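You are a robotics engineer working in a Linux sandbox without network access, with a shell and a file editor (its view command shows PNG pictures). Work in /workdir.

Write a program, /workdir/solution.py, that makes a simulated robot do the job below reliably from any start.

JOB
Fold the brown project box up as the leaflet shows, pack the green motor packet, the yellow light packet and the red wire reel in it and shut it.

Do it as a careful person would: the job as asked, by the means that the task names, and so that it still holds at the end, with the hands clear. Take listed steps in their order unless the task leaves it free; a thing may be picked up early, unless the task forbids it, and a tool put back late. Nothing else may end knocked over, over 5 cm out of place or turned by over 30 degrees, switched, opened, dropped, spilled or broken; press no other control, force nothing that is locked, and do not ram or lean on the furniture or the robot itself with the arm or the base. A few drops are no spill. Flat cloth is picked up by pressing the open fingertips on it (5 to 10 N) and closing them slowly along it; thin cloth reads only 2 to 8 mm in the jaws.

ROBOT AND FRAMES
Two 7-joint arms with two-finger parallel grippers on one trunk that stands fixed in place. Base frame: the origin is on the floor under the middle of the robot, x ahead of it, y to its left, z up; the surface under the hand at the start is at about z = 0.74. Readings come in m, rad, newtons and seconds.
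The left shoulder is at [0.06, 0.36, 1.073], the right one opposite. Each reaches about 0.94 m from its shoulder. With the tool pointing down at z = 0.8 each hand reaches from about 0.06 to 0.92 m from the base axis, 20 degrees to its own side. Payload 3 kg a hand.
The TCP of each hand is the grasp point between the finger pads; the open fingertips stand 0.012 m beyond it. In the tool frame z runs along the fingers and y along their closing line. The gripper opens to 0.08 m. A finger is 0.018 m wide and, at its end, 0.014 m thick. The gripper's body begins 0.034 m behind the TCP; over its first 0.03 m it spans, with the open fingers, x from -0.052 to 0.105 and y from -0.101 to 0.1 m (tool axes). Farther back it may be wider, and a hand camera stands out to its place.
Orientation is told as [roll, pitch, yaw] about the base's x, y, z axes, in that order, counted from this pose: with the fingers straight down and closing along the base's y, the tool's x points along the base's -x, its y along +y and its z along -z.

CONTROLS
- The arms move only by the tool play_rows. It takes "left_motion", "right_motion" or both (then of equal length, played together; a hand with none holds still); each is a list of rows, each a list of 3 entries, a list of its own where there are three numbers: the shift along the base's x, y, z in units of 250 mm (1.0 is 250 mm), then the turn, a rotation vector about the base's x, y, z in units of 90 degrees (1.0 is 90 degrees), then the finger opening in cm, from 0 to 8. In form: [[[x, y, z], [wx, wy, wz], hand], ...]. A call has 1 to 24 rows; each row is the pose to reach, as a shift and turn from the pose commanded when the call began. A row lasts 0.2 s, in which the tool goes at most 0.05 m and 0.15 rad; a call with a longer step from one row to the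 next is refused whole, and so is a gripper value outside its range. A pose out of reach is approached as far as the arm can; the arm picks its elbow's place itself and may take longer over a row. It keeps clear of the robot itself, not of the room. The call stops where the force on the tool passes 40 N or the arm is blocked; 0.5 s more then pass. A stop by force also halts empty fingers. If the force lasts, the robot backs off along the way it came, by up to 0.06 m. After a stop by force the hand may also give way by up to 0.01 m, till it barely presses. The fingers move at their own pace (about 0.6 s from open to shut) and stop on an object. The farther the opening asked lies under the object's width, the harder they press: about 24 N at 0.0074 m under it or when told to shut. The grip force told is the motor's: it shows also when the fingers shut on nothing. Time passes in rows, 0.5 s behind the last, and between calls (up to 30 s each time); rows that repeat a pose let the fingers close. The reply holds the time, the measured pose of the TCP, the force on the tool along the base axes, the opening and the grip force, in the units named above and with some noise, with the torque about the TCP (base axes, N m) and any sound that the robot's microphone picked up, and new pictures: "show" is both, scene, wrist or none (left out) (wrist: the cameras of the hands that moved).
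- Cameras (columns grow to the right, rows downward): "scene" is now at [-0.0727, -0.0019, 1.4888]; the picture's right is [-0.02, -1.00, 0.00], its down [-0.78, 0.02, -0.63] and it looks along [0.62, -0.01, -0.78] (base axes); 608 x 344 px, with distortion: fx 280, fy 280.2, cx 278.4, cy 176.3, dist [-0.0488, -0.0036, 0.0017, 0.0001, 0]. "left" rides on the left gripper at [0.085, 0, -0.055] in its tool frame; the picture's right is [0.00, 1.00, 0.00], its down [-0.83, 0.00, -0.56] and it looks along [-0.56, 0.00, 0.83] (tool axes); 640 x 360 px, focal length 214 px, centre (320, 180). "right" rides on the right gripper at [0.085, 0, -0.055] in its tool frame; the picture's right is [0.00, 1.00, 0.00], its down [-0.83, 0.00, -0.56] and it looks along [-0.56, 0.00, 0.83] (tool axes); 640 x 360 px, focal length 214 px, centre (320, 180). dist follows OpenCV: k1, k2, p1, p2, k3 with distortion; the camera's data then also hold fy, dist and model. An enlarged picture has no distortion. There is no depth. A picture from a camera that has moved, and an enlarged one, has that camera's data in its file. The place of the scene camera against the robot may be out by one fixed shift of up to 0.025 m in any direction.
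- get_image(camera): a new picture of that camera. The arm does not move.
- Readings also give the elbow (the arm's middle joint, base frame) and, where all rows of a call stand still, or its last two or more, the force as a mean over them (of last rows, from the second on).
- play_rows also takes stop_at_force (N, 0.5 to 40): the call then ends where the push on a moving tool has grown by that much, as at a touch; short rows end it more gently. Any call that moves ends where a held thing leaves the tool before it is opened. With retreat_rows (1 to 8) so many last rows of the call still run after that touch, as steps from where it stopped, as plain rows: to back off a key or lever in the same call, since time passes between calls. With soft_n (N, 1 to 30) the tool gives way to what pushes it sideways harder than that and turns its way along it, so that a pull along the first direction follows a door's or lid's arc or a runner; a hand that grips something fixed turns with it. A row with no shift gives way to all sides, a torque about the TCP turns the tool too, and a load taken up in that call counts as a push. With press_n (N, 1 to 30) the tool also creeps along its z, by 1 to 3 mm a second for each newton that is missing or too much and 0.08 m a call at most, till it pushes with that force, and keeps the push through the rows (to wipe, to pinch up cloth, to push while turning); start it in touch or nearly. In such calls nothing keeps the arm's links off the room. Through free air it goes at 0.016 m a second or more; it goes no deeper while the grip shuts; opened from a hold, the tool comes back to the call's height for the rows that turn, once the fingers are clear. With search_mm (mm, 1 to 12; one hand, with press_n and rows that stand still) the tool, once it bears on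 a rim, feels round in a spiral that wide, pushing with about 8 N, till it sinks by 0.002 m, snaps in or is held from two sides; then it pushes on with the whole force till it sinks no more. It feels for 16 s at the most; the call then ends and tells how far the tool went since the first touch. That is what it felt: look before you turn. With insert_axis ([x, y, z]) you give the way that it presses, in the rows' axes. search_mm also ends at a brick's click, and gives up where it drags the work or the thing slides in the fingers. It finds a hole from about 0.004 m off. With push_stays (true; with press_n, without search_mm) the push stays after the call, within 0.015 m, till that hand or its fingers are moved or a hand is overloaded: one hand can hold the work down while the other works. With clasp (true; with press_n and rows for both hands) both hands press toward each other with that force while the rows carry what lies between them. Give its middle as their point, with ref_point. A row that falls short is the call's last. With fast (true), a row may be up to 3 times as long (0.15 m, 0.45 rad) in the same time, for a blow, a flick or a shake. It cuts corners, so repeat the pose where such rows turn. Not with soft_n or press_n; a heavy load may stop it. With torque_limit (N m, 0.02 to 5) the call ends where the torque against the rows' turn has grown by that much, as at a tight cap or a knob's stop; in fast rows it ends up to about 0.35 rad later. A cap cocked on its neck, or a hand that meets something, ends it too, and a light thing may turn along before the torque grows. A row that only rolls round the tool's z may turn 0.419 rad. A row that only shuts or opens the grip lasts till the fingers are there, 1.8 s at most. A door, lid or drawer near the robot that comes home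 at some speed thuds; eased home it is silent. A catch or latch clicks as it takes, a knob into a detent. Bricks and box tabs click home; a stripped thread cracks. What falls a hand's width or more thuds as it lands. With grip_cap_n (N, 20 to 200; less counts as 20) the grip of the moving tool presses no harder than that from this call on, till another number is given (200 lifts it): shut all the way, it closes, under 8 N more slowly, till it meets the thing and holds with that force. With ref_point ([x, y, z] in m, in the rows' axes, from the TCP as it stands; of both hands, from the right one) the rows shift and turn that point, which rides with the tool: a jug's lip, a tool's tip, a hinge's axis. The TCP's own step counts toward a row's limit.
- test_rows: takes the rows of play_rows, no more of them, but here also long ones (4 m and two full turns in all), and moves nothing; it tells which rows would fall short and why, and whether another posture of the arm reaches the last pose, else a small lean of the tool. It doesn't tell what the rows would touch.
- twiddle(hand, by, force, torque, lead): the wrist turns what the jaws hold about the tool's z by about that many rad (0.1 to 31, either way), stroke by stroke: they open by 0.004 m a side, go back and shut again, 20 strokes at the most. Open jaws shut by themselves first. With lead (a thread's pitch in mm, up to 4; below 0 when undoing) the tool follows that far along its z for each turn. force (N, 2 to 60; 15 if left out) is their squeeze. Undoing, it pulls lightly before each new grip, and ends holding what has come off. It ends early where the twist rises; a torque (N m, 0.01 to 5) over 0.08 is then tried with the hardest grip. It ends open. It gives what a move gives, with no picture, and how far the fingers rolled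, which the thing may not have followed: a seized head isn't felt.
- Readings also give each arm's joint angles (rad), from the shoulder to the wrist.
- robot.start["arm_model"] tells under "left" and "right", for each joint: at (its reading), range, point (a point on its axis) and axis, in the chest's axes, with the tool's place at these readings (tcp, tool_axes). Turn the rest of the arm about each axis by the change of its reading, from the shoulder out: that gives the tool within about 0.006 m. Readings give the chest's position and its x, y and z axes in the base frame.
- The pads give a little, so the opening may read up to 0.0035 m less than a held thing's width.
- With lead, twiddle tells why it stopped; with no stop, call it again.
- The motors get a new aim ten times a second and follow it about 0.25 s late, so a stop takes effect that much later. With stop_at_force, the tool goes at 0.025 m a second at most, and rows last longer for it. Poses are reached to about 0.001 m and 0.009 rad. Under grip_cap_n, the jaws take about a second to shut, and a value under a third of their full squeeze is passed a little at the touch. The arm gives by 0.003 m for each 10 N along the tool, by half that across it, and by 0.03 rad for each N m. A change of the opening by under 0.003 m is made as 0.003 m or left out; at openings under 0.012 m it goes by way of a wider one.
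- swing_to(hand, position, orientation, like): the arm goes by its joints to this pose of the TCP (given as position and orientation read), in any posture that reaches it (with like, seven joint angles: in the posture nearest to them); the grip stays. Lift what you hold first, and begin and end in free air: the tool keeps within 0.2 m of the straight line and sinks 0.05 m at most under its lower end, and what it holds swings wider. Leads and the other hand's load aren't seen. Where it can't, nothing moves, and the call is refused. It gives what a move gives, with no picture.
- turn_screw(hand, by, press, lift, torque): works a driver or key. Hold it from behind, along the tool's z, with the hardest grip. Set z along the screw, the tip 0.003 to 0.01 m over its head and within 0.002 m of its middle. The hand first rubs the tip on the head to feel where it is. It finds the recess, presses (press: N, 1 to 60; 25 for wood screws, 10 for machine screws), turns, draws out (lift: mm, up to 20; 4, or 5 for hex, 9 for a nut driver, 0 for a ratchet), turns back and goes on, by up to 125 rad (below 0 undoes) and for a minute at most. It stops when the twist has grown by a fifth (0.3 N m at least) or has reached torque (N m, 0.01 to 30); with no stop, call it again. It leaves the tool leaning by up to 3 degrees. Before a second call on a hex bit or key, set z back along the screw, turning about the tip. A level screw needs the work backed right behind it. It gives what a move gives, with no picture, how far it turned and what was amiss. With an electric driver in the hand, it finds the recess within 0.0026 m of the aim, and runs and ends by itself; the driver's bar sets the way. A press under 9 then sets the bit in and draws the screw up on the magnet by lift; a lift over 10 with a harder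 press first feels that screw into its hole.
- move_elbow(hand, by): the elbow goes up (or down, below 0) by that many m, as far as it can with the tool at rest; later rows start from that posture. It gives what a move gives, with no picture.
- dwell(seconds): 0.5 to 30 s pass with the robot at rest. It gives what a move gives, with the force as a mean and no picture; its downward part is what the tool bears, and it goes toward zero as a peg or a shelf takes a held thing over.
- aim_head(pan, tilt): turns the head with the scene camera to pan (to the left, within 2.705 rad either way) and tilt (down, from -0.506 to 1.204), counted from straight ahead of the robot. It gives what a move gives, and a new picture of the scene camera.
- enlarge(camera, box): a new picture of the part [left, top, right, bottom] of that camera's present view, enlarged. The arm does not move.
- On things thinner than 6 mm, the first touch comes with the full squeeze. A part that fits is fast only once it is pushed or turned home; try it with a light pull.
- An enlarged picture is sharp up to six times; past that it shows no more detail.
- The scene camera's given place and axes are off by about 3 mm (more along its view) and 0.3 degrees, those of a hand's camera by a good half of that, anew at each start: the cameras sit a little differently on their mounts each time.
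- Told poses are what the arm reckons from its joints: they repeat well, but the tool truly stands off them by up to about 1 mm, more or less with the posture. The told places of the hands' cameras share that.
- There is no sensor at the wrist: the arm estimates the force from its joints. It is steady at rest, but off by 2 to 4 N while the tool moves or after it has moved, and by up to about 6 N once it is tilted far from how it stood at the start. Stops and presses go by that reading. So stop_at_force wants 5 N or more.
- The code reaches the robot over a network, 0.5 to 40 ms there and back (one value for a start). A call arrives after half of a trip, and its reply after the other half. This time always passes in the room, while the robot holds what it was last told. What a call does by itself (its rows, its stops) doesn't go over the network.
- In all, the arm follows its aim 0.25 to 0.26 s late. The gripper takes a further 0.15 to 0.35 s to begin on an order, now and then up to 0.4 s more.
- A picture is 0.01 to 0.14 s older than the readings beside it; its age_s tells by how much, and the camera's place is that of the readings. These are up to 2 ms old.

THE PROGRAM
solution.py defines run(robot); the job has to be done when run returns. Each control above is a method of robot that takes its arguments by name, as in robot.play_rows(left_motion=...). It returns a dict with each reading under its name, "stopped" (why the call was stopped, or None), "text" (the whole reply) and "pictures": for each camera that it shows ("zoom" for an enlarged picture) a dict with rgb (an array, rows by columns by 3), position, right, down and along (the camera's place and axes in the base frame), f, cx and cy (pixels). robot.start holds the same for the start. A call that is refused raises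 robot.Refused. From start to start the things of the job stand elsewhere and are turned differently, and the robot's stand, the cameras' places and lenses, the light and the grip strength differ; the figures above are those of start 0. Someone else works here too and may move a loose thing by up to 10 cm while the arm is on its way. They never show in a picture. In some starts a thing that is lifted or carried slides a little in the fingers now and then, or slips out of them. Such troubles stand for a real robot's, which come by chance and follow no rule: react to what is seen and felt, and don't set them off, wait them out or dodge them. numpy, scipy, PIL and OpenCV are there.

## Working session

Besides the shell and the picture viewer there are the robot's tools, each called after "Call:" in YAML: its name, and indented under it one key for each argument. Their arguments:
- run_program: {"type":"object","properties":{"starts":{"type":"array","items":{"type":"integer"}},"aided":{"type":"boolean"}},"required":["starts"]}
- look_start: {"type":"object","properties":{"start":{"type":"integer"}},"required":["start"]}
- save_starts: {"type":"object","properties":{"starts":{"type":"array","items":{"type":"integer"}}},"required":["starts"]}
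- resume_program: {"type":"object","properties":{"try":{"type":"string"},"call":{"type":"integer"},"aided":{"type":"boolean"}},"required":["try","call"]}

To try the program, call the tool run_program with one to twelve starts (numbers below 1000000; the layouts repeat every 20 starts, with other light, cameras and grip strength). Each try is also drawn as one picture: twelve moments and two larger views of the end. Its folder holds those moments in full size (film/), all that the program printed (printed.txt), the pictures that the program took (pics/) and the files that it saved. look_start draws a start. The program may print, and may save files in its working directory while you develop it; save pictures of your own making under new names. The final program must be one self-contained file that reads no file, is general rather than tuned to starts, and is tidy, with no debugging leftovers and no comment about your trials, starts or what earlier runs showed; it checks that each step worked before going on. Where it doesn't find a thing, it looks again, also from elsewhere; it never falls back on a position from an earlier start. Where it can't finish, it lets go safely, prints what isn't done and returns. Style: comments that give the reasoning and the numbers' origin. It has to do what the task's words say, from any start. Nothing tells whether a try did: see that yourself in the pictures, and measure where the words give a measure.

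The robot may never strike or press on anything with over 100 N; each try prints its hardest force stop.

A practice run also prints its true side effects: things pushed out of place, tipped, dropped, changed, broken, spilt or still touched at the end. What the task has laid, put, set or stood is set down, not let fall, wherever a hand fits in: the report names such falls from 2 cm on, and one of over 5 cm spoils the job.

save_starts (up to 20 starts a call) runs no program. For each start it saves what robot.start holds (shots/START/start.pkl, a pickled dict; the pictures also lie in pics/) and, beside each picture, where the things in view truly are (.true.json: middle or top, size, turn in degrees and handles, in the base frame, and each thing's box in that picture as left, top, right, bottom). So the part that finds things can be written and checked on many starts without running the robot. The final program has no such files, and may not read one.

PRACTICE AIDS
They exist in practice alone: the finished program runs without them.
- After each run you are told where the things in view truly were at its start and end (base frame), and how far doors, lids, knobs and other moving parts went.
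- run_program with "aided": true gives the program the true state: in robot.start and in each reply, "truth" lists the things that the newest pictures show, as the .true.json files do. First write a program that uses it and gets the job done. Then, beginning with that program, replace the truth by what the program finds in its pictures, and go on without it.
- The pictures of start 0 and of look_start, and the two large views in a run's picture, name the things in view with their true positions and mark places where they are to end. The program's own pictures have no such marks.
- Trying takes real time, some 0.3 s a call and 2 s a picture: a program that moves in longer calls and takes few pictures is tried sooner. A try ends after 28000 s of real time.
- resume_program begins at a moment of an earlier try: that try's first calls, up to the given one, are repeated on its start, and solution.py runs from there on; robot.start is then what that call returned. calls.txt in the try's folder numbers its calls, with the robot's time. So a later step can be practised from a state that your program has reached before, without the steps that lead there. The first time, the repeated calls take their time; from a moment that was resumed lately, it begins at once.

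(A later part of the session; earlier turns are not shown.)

```bash
cd /workdir; ls -la . src dev; wc -l src/* dev/*.py
```

```text
.:
total 64
drwxr-xr-x  8 agent agent  4096 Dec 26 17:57 .
drwxr-xr-x 22 root  root   4096 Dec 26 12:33 ..
drwxr-xr-x  2 agent agent  4096 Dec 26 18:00 dev
drwxr-xr-x  2 agent agent  4096 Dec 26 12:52 pics
drwxr-xr-x 62 agent agent  4096 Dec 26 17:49 runs
drwxr-xr-x 22 agent agent  4096 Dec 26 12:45 shots
-rw-r--r--  1 agent agent 22483 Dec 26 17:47 solution.py
drwxr-xr-x  2 agent agent  4096 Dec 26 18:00 src
drwxr-xr-x  3 agent agent  4096 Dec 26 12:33 start0

dev:
total 140
drwxr-xr-x 2 agent agent  4096 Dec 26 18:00 .
drwxr-xr-x 8 agent agent  4096 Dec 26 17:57 ..
-rw-r--r-- 1 agent agent  7997 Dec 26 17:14 core.py
-rw-r--r-- 1 agent agent  5567 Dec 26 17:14 dry.py
-rw-r--r-- 1 agent agent  1270 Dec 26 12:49 e1.py
-rw-r--r-- 1 agent agent   761 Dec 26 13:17 e2.py
-rw-r--r-- 1 agent agent  1038 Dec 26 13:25 e3.py
-rw-r--r-- 1 agent agent   863 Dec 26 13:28 e4.py
-rw-r--r-- 1 agent agent   964 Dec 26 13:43 e5.py
-rw-r--r-- 1 agent agent  1432 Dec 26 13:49 e6.py
-rw-r--r-- 1 agent agent   767 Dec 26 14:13 e7.py
-rw-r--r-- 1 agent agent  1621 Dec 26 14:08 e8.py
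-rw-r--r-- 1 agent agent  5091 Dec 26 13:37 lib0.py
-rw-r--r-- 1 agent agent  5659 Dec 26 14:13 lib1.py
-rwxr-xr-x 1 agent agent   106 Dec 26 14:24 mk
-rw-r--r-- 1 agent agent   847 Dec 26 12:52 mont.py
-rw-r--r-- 1 agent agent  1394 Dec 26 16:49 q1.py
-rw-r--r-- 1 agent agent   812 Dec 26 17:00 q2.py
-rw-r--r-- 1 agent agent   890 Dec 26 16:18 rect.py
-rw-r--r-- 1 agent agent  2011 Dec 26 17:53 shut59.py
-rw-r--r-- 1 agent agent 12475 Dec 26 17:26 steps.py
-rw-r--r-- 1 agent agent   356 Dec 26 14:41 t1.py
-rw-r--r-- 1 agent agent   558 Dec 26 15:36 t2.py
-rw-r--r-- 1 agent agent  2011 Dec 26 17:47 t3.py
-rw-r--r-- 1 agent agent   787 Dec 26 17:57 v0.py
-rw-r--r-- 1 agent agent  1630 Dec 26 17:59 v1.py
-rw-r--r-- 1 agent agent   838 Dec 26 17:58 v2.py
-rw-r--r-- 1 agent agent  1284 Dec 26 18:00 v3.py

src:
total 32
drwxr-xr-x 2 agent agent 4096 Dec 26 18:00 .
drwxr-xr-x 8 agent agent 4096 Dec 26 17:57 ..
-rw-r--r-- 1 agent agent 2465 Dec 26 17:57 a_base.py
-rw-r--r-- 1 agent agent 2378 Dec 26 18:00 b_view.py
-rw-r--r-- 1 agent agent 7251 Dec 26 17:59 c_model.py
-rw-r--r-- 1 agent agent 6420 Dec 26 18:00 d_find.py
   84 src/a_base.py
   50 src/b_view.py
  140 src/c_model.py
  123 src/d_find.py
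  127 dev/core.py
   76 dev/dry.py
   27 dev/e1.py
   16 dev/e2.py
   19 dev/e3.py
   16 dev/e4.py
   20 dev/e5.py
   21 dev/e6.py
   16 dev/e7.py
   24 dev/e8.py
   89 dev/lib0.py
   93 dev/lib1.py
   16 dev/mont.py
   23 dev/q1.py
   16 dev/q2.py
   14 dev/rect.py
   25 dev/shut59.py
  155 dev/steps.py
   12 dev/t1.py
   14 dev/t2.py
   25 dev/t3.py
   16 dev/v0.py
   20 dev/v1.py
   14 dev/v2.py
   19 dev/v3.py
 1310 total
```

```bash
cd /workdir; cat src/a_base.py src/b_view.py src/c_model.py
```

```text
"""Folds the project box, packs the two packets and the reel in it and shuts it.

Lengths are in mm and angles in degrees. The box frame has its origin on the table under the
middle of the box's floor, X along the front wall, Y toward the lid and Z up. The blank is first
turned so that its lid lies to the robot's left: then one hand can hold it down while the other
folds. Card springs back to about 0.6 of the angle that it was held at, so every flap that has
to stand by itself is bent well past its place and held there for a while.
"""
from collections import namedtuple

import cv2
import numpy as np
from scipy import ndimage
from scipy.spatial.transform import Rotation

TABLE = 740.0       # the table's height as given; the fingers feel for it where a mm matters


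class GiveUp(Exception):
    """The job cannot be carried on."""


# ---------------------------------------------------------------- geometry

def sind(a):
    return np.sin(np.radians(a))


def cosd(a):
    return np.cos(np.radians(a))


def unit(a):
    return np.array([cosd(a), sind(a)])


def wrap(a, middle=0.0):
    return (a - middle + 180) % 360 - 180 + middle


def matrix(rotvec):
    return Rotation.from_rotvec(rotvec).as_matrix()


def rotvec(R):
    return Rotation.from_matrix(R).as_rotvec()


def about(axis, a):
    return matrix(np.radians(a) * np.eye(3)['xyz'.index(axis)])


DOWN = np.diag([-1.0, 1.0, -1.0])   # the tool's axes at orientation zero
Pose = namedtuple('Pose', 'p R o')  # point between the fingertips, tool axes, opening


def moved(q, x=0.0, y=0.0, z=0.0):
    return q._replace(p=q.p + [x, y, z])


class Frame:
    """An upright frame on the table."""

    def __init__(self, x, y, yaw):
        self.c = np.array([x, y, TABLE])
        self.yaw = wrap(yaw)
        self.R = about('z', yaw)

    def point(self, x, y, z=0.0):
        return self.c + self.R @ [x, y, z]

    def place(self, points):
        return self.c + points @ self.R.T

    def local(self, points):
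        return (points - self.c) @ self.R

    def pose(self, x, y, z, heading, o=0.0, lx=0.0, ly=0.0, ref=(0.0, 0.0)):
        """A hand pointing down, turned to `heading`, its wrist leaning by lx toward X and by ly
        toward Y. The fingertip point that lies `ref` (along X, Y) off their middle is at x, y, z."""
        lean = self.R @ about('x', -ly) @ about('y', lx)
        return Pose(self.point(x, y, z) - lean @ [*ref, 0.0], lean @ about('z', heading) @ DOWN, o)


# ---------------------------------------------------------------- pictures

class View:
    """A picture with its camera. `fix` corrects the camera's mount: a shift and a turn (rad) in
    its own axes."""

    def __init__(self, picture, fix):
        self.picture, self.fix = picture, fix
        self.rgb = picture['rgb'].astype(np.float32)
        self.axes = np.array([picture['right'], picture['down'], picture['along']])
        self.place = 1000 * np.array(picture['position'])
        # Ratios of the channels don't change with shade, and a colour cast only shifts their logs.
        red, green, blue = np.log(cv2.GaussianBlur(self.rgb, (0, 0), 0.8) + 4).transpose(2, 0, 1)
        self.hue = np.dstack([red - green, green - blue])
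        self.brown = red - blue
        self.light = np.log(self.rgb.mean(2) + 4)

    def project(self, points, fix=None):
        fix = self.fix if fix is None else fix
        d = ((points - self.place) @ self.axes.T - fix[:3]) @ matrix(fix[3:])
        xy = d[..., :2] / np.maximum(d[..., 2:], 1.0)
        k1, k2, p1, p2, _ = self.picture.get('dist', np.zeros(5))
        x, y = np.moveaxis(np.clip(xy, -2, 2), -1, 0)
        r2 = x * x + y * y
        xy = xy * (1 + k1 * r2 + k2 * r2 * r2)[..., None] + np.stack(
            [2 * p1 * x * y + p2 * (r2 + 2 * x * x), p1 * (r2 + 2 * y * y) + 2 * p2 * x * y], -1)
        return self.picture['f'] * xy + [self.picture['cx'] - 0.5, self.picture['cy'] - 0.5]

    def on_plane(self, uv, z):
        """The point at height z that shows at this pixel."""
        eye = self.place + self.fix[:3] @ self.axes
        to_base = matrix(self.fix[3:]).T @ self.axes
        aim = np.zeros(2)
        for _ in range(5):
            aim += (uv - self.project(eye + 500 * np.r_[aim, 1] @ to_base)) / self.picture['f']
        ray = np.r_[aim, 1] @ to_base
        return eye + ray * (z - eye[2]) / min(ray[2], -1e-3)

    def scale(self, point):
        """Pixels per mm at that point."""
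        return self.picture['f'] / max((point - self.place) @ self.axes[2], 30.0)

    @staticmethod
    def sample(image, uv):
        """The image at these pixels, nan outside it."""
        if image.ndim == 3:
            return np.stack([View.sample(layer, uv) for layer in image.transpose(2, 0, 1)], -1)
        return ndimage.map_coordinates(image, [uv[..., 1], uv[..., 0]], order=1, cval=np.nan)


# ---------------------------------------------------------------- the blank

def whole(*half):
    """An outline from its right half."""
    return np.array([*half, *[(-x, y) for x, y in half[::-1]]], float)


def panels():
    """name: (parent, a point of the crease, the crease's direction, convex outline) of the flat
    blank, measured in rectified close-ups. The card is 3 thick and bends about its middle."""
    found = {'floor': (None, (0, 0), (1, 0), whole((89, -56.6), (89, 56.6))),
             'front wall': ('floor', (0, -56.6), (-1, 0), whole((90.3, -99.6), (90.3, -56.6))),
             'wall top': ('front wall', (0, -99.6), (-1, 0), whole((86.5, -106.5), (86.5, -99.6))),
             'inner wall': ('wall top', (0, -106.5), (-1, 0), whole((83.7, -145.5), (86.5, -106.5))),
             'back wall': ('floor', (0, 56.6), (1, 0), whole((89, 56.6), (89, 99.6))),
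             'lid': ('back wall', (0, 99.6), (1, 0), whole((84.7, 99.6), (84.7, 202.7))),
             'flap': ('lid', (0, 202.7), (1, 0), whole((79, 202.7), (67, 237.3)))}
    for s, end in ((-1, 'near '), (1, 'far ')):
        for name, parent, point, axis, outline in (
                ('side', 'floor', (89, 0), (0, -s), ((89, -53), (131.5, -53), (131.5, 53), (89, 53))),
                ('front ear', end + 'side', (0, -53), (-1, 0),
                 ((93, -53), (93, -107.6), (121, -107.6), (130, -87), (130, -53))),
                ('back ear', end + 'side', (0, 53), (1, 0),
                 ((93, 53), (130, 53), (130, 86), (120.5, 103.5), (93, 103.5))),
                ('tab', 'inner wall', (0, -145.5), (-1, 0), ((32, -145.5), (34, -148.7), (66, -148.7), (68, -145.5))),
                ('wing', 'lid', (84.7, 0), (0, -s),
                 ((84.7, 105), (98, 111.5), (110, 128), (120, 146.5), (120, 183), (84.7, 196)))):
            found[end + name] = (parent, (s * point[0], point[1]), axis, np.array(outline, float) * [s, 1])
    return found


PANELS = panels()


def folded(angles):
    """name: (R, t) that takes a panel from the flat blank to its place at these crease angles."""
    placed = {None: (np.eye(3), np.zeros(3))}
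    for name, (parent, point, axis, _) in PANELS.items():
        R, t = placed[parent]
        turn = matrix(np.radians(angles.get(name, 0.0)) * np.array([*axis, 0.0]))
        point = np.array([*point, 1.5])
        placed[name] = (R @ turn, R @ (point - turn @ point) + t)
    return placed


def slab(outline, height):
    return np.array([[x, y, z] for z in (0.0, height) for x, y in outline])


def rim(view, solids):
    """Points along the joint silhouette of convex solids, given by their corners.

    Each is (solid, corner, next corner, share of the way between them) and comes with its
    outward normal in the picture."""
    cover = np.zeros(view.light.shape, np.uint8)
    points, normals, pixels = [], [], []
    for k, corners in enumerate(solids):
        uv = view.project(corners)
        if np.abs(uv).max() > 5000:
            continue
        hull = cv2.convexHull(uv.astype(np.float32), returnPoints=False).ravel()
        cv2.fillConvexPoly(cover, np.round(16 * uv[hull]).astype(np.int32), 1, shift=4)
        for i, j in zip(hull, np.roll(hull, -1)):
            along = uv[j] - uv[i]
            count = int(np.linalg.norm(along) / 5)
            for share in (np.arange(count) + 0.5) / max(count, 1):
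                points.append((k, i, j, share))
                normals.append(np.array([along[1], -along[0]]) / np.linalg.norm(along))
                pixels.append(uv[i] + share * along)
    points, normals, pixels = np.reshape(points, (-1, 4)), np.reshape(normals, (-1, 2)), np.reshape(pixels, (-1, 2))
    cover = cover.astype(np.float32)
    free = np.all([view.sample(cover, pixels + d * normals) < 0.1 for d in (2.5, 5, 8)], 0)
    return points[free], normals[free]


def on_rim(points, solids):
    first = np.cumsum([0] + [len(s) for s in solids])[points[:, 0].astype(int)]
    corners, share = np.vstack(solids), points[:, 3:]
    return corners[first + points[:, 1].astype(int)] * (1 - share) + corners[first + points[:, 2].astype(int)] * share


def edge_offsets(image, uv, normals, reach, contrast):
    """How far along each normal `image` falls most steeply; nan where it falls by less than
    `contrast`, as where a hand is in the way."""
    steps = np.arange(-reach - 3, reach + 3.01, 0.5)
    across = normals[:, ::-1] * [1, -1]
    profile = np.mean([View.sample(image, (uv + t * across)[:, None] + steps[:, None] * normals[:, None])
                       for t in (-2, 0, 2)], 0)
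    seen = ~np.isnan(profile).any(1)
    profile = np.nan_to_num(profile)
    slope = -ndimage.gaussian_filter1d(profile, 2, axis=1, order=1, mode='nearest')
    rows, at = np.arange(len(uv)), slope[:, 6:-6].argmax(1) + 6
    before, peak, after = (slope[rows, at + d] for d in (-1, 0, 1))
    fine = np.clip((after - before) / (2 * np.maximum(2 * peak - before - after, 1e-9)), -1, 1)
    seen &= (profile[rows, at - 6] - profile[rows, at + 6] > contrast) & (peak >= np.maximum(before, after))
    return np.where(seen, steps[at] + 0.5 * fine, np.nan)


def align(views, shape, start, spread, reaches, contrast=0.17):
    """Moves a model onto the edges in pictures (robust Gauss-Newton).

    views: (view, image that is high on the thing, its camera's fix as a function of the unknowns).
    shape: the model's solids as a function of the unknowns, which are held to `start` by `spread`.
    reaches: how far edges are sought in each round, in mm.
    Returns the unknowns and, for every rim point, whether an edge lies within 1.5 mm of it."""
    start, spread = np.array(start, float), np.array(spread, float)
    x = start.copy()
    for reach in reaches:
        nudged = [x + 0.01 * d for d in np.diag(spread)]
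        solids, others = shape(x), [shape(y) for y in nudged]
        rows, misses = [], []
        for view, image, fix in views:
            view.fix = fix(x)
            points, normals = rim(view, solids)
            if not len(points):
                continue
            places = on_rim(points, solids)
            uv, scale = view.project(places), view.scale(places.mean(0))
            misses.append(edge_offsets(image, uv, normals, max(2.5, round(reach * scale)), contrast) / scale)
            rows.append(np.transpose([((view.project(on_rim(points, s), fix(y)) - uv) * normals).sum(1)
                                      for s, y in zip(others, nudged)]) / (0.01 * scale))
        if not rows:
            return x, np.zeros(1, bool)
        miss = np.concatenate(misses)
        seen = ~np.isnan(miss)
        J, step = np.vstack(rows)[seen], np.zeros(len(x))
        for soft in (reach, reach / 2, reach / 4, reach / 4):
            weight = 1 / (1 + ((miss[seen] - J @ step) / max(soft, 0.8)) ** 2) ** 2
            step = np.linalg.solve(J.T @ (weight[:, None] * J) + np.eye(len(x)),
                                   J.T @ (weight * miss[seen]) - (x - start) / spread)
        x = x + step * spread
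    seen[seen] = np.abs(miss[seen] - J @ step) < 1.5
    return x, seen


def box_solids(frame, angles):
    placed = folded(angles)
    return [frame.place(slab(panel[3], 3.0) @ placed[name][0].T + placed[name][1]) for name, panel in PANELS.items()]
```

```bash
cd /workdir; cat src/d_find.py; cat dev/core.py
```

```text
# ---------------------------------------------------------------- finding things

class TopView:
    """The table as seen from straight above, with rows along x and columns along y."""
    STEP = 4.0

    def __init__(self, view):
        x, y = np.meshgrid(np.arange(120, 1100, self.STEP), np.arange(-700, 700, self.STEP), indexing='ij')
        self.xy = np.dstack([x, y])
        uv = view.project(np.dstack([x, y, np.full_like(x, TABLE)]))
        hue = np.nan_to_num(view.sample(view.hue, uv), nan=9.0)
        light = np.nan_to_num(view.sample(ndimage.gaussian_filter(view.light, 1), uv))
        # Most of what lies in front of the robot is bare table, so the commonest hue is its hue.
        ahead = (abs(x - 570) < 200) & (abs(y) < 380)
        common = np.median(hue[ahead], 0)
        for _ in range(6):
            like = np.linalg.norm(hue - common, axis=2) < 0.07
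            common = hue[like & ahead].mean(0)
        hue = hue - common
        self.card = np.linalg.norm(hue - CARD_HUE, axis=2) < 0.11
        # The floor has the table's hue but little more than half its brightness.
        self.bare = (np.linalg.norm(ndimage.gaussian_filter(hue, (1, 1, 0)), axis=2) < 0.06) & (
            light > np.median(light[like & ahead]) - 0.3)

    def cell(self, point):
        return np.round((np.asarray(point)[..., :2] - self.xy[0, 0]) / self.STEP).astype(int)

    def cover(self, frame):
        """The cells under the flat blank."""
        mask = np.zeros(self.card.shape, np.uint8)
        for corners in box_solids(frame, {}):
            cv2.fillConvexPoly(mask, cv2.convexHull(self.cell(corners)[:, ::-1].astype(np.int32)), 1)
        return mask > 0

    def blank(self):
        """The flat blank's rough place, by matching its shape, and the share of it that matches."""
        best, middle, half = (0.0, None), np.array(self.card.shape) // 2, 62
        card = np.pad(self.card, half).astype(np.float32)
        for yaw in range(0, 360, 5):
            shift = about('z', yaw)[:2, 1] * MIDDLE
            mask = self.cover(Frame(*(self.xy[tuple(middle)] - shift), yaw))
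            mask = mask[middle[0] - half:middle[0] + half + 1, middle[1] - half:middle[1] + half + 1]
            pattern = 2.0 * mask - ndimage.binary_dilation(mask, iterations=5)
            score = cv2.matchTemplate(card, pattern.astype(np.float32), cv2.TM_CCORR) / mask.sum()
            if score.max() > best[0]:
                best = (score.max(), Frame(*(self.xy[np.unravel_index(score.argmax(), score.shape)] - shift), yaw))
        return best[::-1]

    def room(self, frame, spots):
        """For each cell, how far it is from the table's edge and from all but the job's things."""
        ours = self.cover(frame)
        for spot in spots:
            ours |= np.linalg.norm(self.xy - spot[:2], axis=2) < 45
        # Their shadows count as table too, but not what lies under a corner that overhangs.
        table = ndimage.binary_opening(self.bare, iterations=2)
        parts, _ = ndimage.label(table | ndimage.binary_dilation(ours, iterations=4))
        whole_top = parts == parts[tuple(self.cell(frame.c))]
        rows = (whole_top & table).sum(1) > 200 / self.STEP
        whole_top[:rows.argmax()] = False
        whole_top = ndimage.binary_closing(whole_top, iterations=2)
        return ndimage.distance_transform_edt(whole_top) * self.STEP


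# Hues are log(red / green) and log(green / blue). The card's is given against the table's; the
# things' tests lie about halfway between their own hues and those of card and table.
CARD_HUE = (0.15, 0.18)
MIDDLE = 44.0       # Y of the flat blank's middle
Item = namedtuple('Item', 'name size tint least slot')
ITEMS = (Item('red wire reel', (42, 42, 20), (1.0, -0.6), 0.27, (0, 26)),
         Item('green motor packet', (58, 38, 20), (-1.0, 0.0), 0.15, (44, -9)),
         Item('yellow light packet', (55, 36, 18), (-0.3, 1.0), 0.5, (-44, -9)))
Found = namedtuple('Found', 'frame size')       # the frame's X runs along the thing's length


def item_solid(frame, size, floor):
    if size[0] == size[1]:
        # Only the reel's label and wire are red; its white flanges stand 3 mm beyond them.
        outline = (size[0] / 2 - 3) * unit(np.arange(0, 360, 30)).T
    else:
        outline = whole((size[0] / 2, -size[1] / 2), (size[0] / 2, size[1] / 2))
    return frame.place(slab(outline, size[2]) + [0, 0, floor])


def overlap(a, b):
    """Shared area over joint area of two convex outlines."""
    a, b = (cv2.convexHull(np.float32(points)) for points in (a, b))
    shared = cv2.intersectConvexConvex(a, b)[0]
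    return shared / max(cv2.contourArea(a) + cv2.contourArea(b) - shared, 1.0)


def find_item(view, item, near, within, floor=0.0):
    """The thing of that colour and shape that lies within this distance of `near`, or None."""
    tint = view.hue @ np.float32(item.tint)
    mask = (tint > item.least) & (view.light > 2.6)
    gap = max(1, round(3 * view.scale(near)))           # bridges the lettering
    parts, _ = ndimage.label(ndimage.binary_dilation(ndimage.binary_opening(mask), iterations=gap))
    length, width, height = item.size
    lying = [item.size] if length == width else [item.size, (length, height, width)]
    best = (0.6, None)
    for k, window in enumerate(ndimage.find_objects(parts), 1):
        pixels = np.argwhere(mask[window] & (parts[window] == k))[:, ::-1] + [window[1].start, window[0].start]
        if len(pixels) < 15:
            continue
        hull = cv2.convexHull(np.float32(pixels))[:, 0]
        middle = (hull.min(0) + hull.max(0)) / 2
        for size in lying:
            place = view.on_plane(middle, TABLE + floor + size[2] / 2)
            if np.linalg.norm((place - near)[:2]) > within:
                continue
            for yaw in range(0, 180, 10):
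                frame = Frame(*place[:2], yaw)
                # A packet is taken to stand on its side only where that fits clearly better.
                score = overlap(hull, view.project(item_solid(frame, size, floor))) - 0.08 * (size != item.size)
                if score > best[0]:
                    best = (score, Found(frame, size))
    if best[1] is None:
        return None
    frame, size = best[1]
    x, _ = align([(view, tint, lambda x: view.fix)], lambda x: [item_solid(Frame(*x), size, floor)],
                 [*frame.c[:2], frame.yaw], (3, 3, 8), (4, 3, 2), 0.2)
    return Found(Frame(*x), size)


import numpy as np
from collections import namedtuple
from scipy.spatial.transform import Rotation as Rot
from PIL import Image
np.set_printoptions(precision=1, suppress=True, linewidth=200)
DOWN = np.diag([-1., 1., -1.])
TIP, HW, TH = 12.0, 8.7, 13.7
Pose = namedtuple('Pose', 'p R o')          # fingertip middle (mm), tool axes, opening (mm)
def rx(d): return Rot.from_euler('x', d, degrees=True).as_matrix()
def ry(d): return Rot.from_euler('y', d, degrees=True).as_matrix()
def rz(d): return Rot.from_euler('z', d, degrees=True).as_matrix()
def rv(R): return Rot.from_matrix(R).as_rotvec()
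def mv(v): return Rot.from_rotvec(v).as_matrix()
def sind(a): return np.sin(np.radians(a))
def cosd(a): return np.cos(np.radians(a))
def wrap(a, mid=0.0): return (a - mid + 180) % 360 - 180 + mid
def moved(q, x=0, y=0, z=0, o=None): return Pose(q.p + [x, y, z], q.R, q.o if o is None else o)
class Quit(Exception): pass
class Frame:
    def __init__(s, x, y, z, yaw): s.c = np.array([x, y, z], float); s.yaw = yaw; s.B = rz(yaw)
    def point(s, x, y, z=0): return s.c + s.B @ np.array([x, y, z], float)
    def local(s, p): return s.B.T @ (np.array(p) - s.c)
    def pose(s, x, y, z, yaw, o=0, lx=0, ly=0, ref=(0, 0)):
        L = s.B @ rx(-ly) @ ry(lx)
        return Pose(s.point(x, y, z) - L @ [ref[0], ref[1], 0], L @ rz(yaw) @ DOWN, o)
def heading(hand, R):
    z = -R[:, 2]; w = np.cross(z, [0, 0, 1]); n = np.linalg.norm(w)
    U = mv(w / n * np.arctan2(n, z[2])) if n > 1e-9 else np.eye(3)
    x = -(U @ R)[:, 0]
    return wrap(np.degrees(np.arctan2(x[1], x[0])), -80 if hand == 'left' else 80), U.T
class Rig:
    strict = True; heard = set()
    def __init__(s, robot):
        s.robot = robot; s.last = robot.start; s.n = 0; s.truth = {}; s.seen = []
        s.cmd = {h: s.pose(h) for h in ('left', 'right')}
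        for h in s.cmd:
            o = s.cmd[h].o; s.cmd[h] = s.cmd[h]._replace(o=0 if o < 2 else 80 if o > 78 else o)
        s.note(robot.start)
    def note(s, r):
        for l in r.get('text', '').split('\n'):
            if l.startswith('heard'): print('  >>', l[:160])
        for t in r.get('truth', []) or []: s.truth[t['name'].replace('brown project box', 'box')] = t
        s.seen = [t['name'].replace('brown project box', 'box') for t in r.get('truth', []) or []]
    def pose(s, h):
        R = Rot.from_euler('xyz', s.last[h + '_orientation']).as_matrix() @ DOWN
        return Pose(np.array(s.last[h + '_position']) * 1000 + TIP * R[:, 2], R, s.last[h + '_opening'] * 1000)
    def force(s, h): return np.array(s.last[h + '_contact_force'])
    def sync(s, h): s.cmd[h] = s.pose(h)._replace(o=s.cmd[h].o)
    def go(s, left=None, right=None, step=40, turn=0.13, **kw):
        ways = {h: (w if isinstance(w, list) else [w]) for h, w in (('left', left), ('right', right)) if w is not None}
        tcp = lambda q: q.p - TIP * q.R[:, 2]
        cur = {h: s.cmd[h] for h in ways}; rows = {h: [] for h in ways}
        for i in range(max(len(w) for w in ways.values())):
            nxt = {h: w[min(i, len(w) - 1)] for h, w in ways.items()}
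            W = {h: rv(nxt[h].R @ cur[h].R.T) for h in ways}
            k = max(1, int(np.ceil(max(max(np.linalg.norm(nxt[h].p - cur[h].p) / step, np.linalg.norm(W[h]) / turn) for h in ways) - 1e-6)))
            for h in ways:
                rows[h] += [Pose(cur[h].p + (nxt[h].p - cur[h].p) * j / k, mv(W[h] * j / k) @ cur[h].R, nxt[h].o) for j in range(1, k + 1)]
            cur = nxt
        a = -24; lost = 0
        while a + 24 < len(next(iter(rows.values()))):
            a += 24
            args = {h + '_motion': [[((tcp(q) - tcp(s.cmd[h])) / 250).tolist(), (rv(q.R @ s.cmd[h].R.T) / (np.pi / 2)).tolist(), float(np.clip(q.o / 10, 0, 8))] for q in rows[h][a:a + 24]] for h in rows}
            s.last = r = s.robot.play_rows(**args, **kw); s.note(r); s.n += 1
            for h in rows: s.cmd[h] = rows[h][a:a + 24][-1]
            if not r['stopped'] and 'press_n' not in kw:
                for h in rows:
                    e = np.linalg.norm(s.pose(h).p - s.cmd[h].p)
                    if e > 14: print('SHORT', h, round(e), [l[:200] for l in r['text'].split('\n')[:2]], r[h + '_joint angles']); raise Quit()
            if r['stopped'] and 'left the tool' in r['stopped'] and lost < 4:
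                print('lost'); lost += 1; a += int(r['stopped'].split('row ')[1].split()[0]) - 1 - 24
                for h in rows: s.sync(h)
            elif r['stopped']:
                print('STOP', r['stopped'][:130])
                for h in rows: s.sync(h)
                if 'stop_at_force' not in kw and s.strict: raise Quit()
                return r
        return r
    def way(s, hand, q, high):
        a = s.cmd[hand]; (ya, La), (yb, Lb) = heading(hand, a.R), heading(hand, q.R)
        A = a.p.copy(); A[2] = max(A[2], high); B = q.p.copy(); B[2] = max(B[2], high)
        w = rv(Lb @ La.T)
        return [Pose(A, a.R, a.o)] + [Pose(A + (B - A) * t, mv(w * t) @ La @ rz(ya + (yb - ya) * t) @ DOWN, q.o) for t in (1 / 3, 2 / 3, 1)] + [q]
    def travel(s, high, **to): return s.go(**{h: s.way(h, q, high) for h, q in to.items()})
    def press(s, hand, n=22):
        s.go(**{hand: [s.cmd[hand]] * 6}, press_n=7, insert_axis=[0, 0, -1]); s.sync(hand)
        if n > 7: s.go(**{hand: [s.cmd[hand]] * 6}, press_n=n, push_stays=True, insert_axis=[0, 0, -1]); s.sync(hand)
    def wait(s, t): s.last = s.robot.dwell(seconds=t); s.note(s.last); s.n += 1
    def zoom(s, name, pt, half=250, cam='scene'):
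        if not hasattr(s, 'scene'):
            pics = s.robot.start.get('pictures') or {}
            if 'scene' not in pics:
                r = s.robot.get_image(camera='scene'); pics = r['pictures']; s.note(r); s.n += 1
            s.scene = pics['scene']
        c = s.scene
        d = np.array(pt) / 1000 - c['position']; z = d @ c['along']
        u = c['cx'] + c['f'] * d @ c['right'] / z; v = c['cy'] + c['f'] * d @ c['down'] / z
        w = c['f'] * half / 1000 / z; hh = w * 346 / 608
        r = s.robot.enlarge(camera=cam, box=[int(u - w), int(v - hh), int(u + w), int(v + hh)]); s.n += 1
        s.note(r)
        if name: Image.fromarray(r['pictures']['zoom']['rgb']).save(name + '.png')
        return r
    def shot(s, name, cam):
        r = s.robot.get_image(camera=cam); s.note(r); s.n += 1
        Image.fromarray(r['pictures'][cam]['rgb']).save(name + '.png')
    def box(s):
        if 'DRY' in globals() and hasattr(s, 'F'): return s.F
        if 'box' not in s.truth: s.note(s.robot.get_image(camera='scene')); s.n += 1
        b = s.truth['box']; s.F = Frame(b['centre'][0] * 1000, b['centre'][1] * 1000, 740, b['yaw'])
        return s.F
    def trace(s, hand, poses, names, tags=None):
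        if 'DRY' in globals(): return s.go(**{hand: poses})
        for i, q in enumerate(poses):
            s.go(**{hand: q}); I = lambda v: ','.join('%d' % round(x) for x in v)
            b = s.truth['box']
            print(' ', tags[i] if tags else i, I(s.F.local(s.pose(hand).p)), '|', ' '.join('%.0f' % s.truth['box ' + n]['now'] if 'box ' + n in s.seen else '-' for n in names), '| F', I(s.F.B.T @ s.force(hand)), 't%g' % b['tilt'] if b['tilt'] else '')
    def rep(s, tag):
        b = s.truth['box']; F = s.F
        ab = lambda n: ''.join(w[0].upper() if w not in ('lid',) else 'Li' for w in n.split()[1:])
        I = lambda v: ','.join('%d' % round(x) for x in v)
        print(tag, '#%d' % s.n, 'box', I(F.local(np.array(b['centre']) * 1000)), 'y%g t%g' % (b['yaw'], b['tilt']), ' '.join('%s=%.0f' % (ab(n), s.truth[n]['now']) for n in sorted(s.truth) if 'now' in s.truth[n] and abs(s.truth[n]['now']) > 1.5 and n in s.seen and (abs(s.truth[n]['now'] - 90) > 2.5 or 'lid' in n or 'back wall' in n)),
              *['| %s %s o%.0f F %s' % (h[0], I(F.local(s.pose(h).p)), s.pose(h).o, I(F.B.T @ s.force(h))) for h in ('left', 'right')])
def run(robot):
    g = Rig(robot); g.box()
    try: main(g)
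    except Quit:
        g.zoom('zq', g.F.point(0, 40, 30)); g.rep('quit')
```

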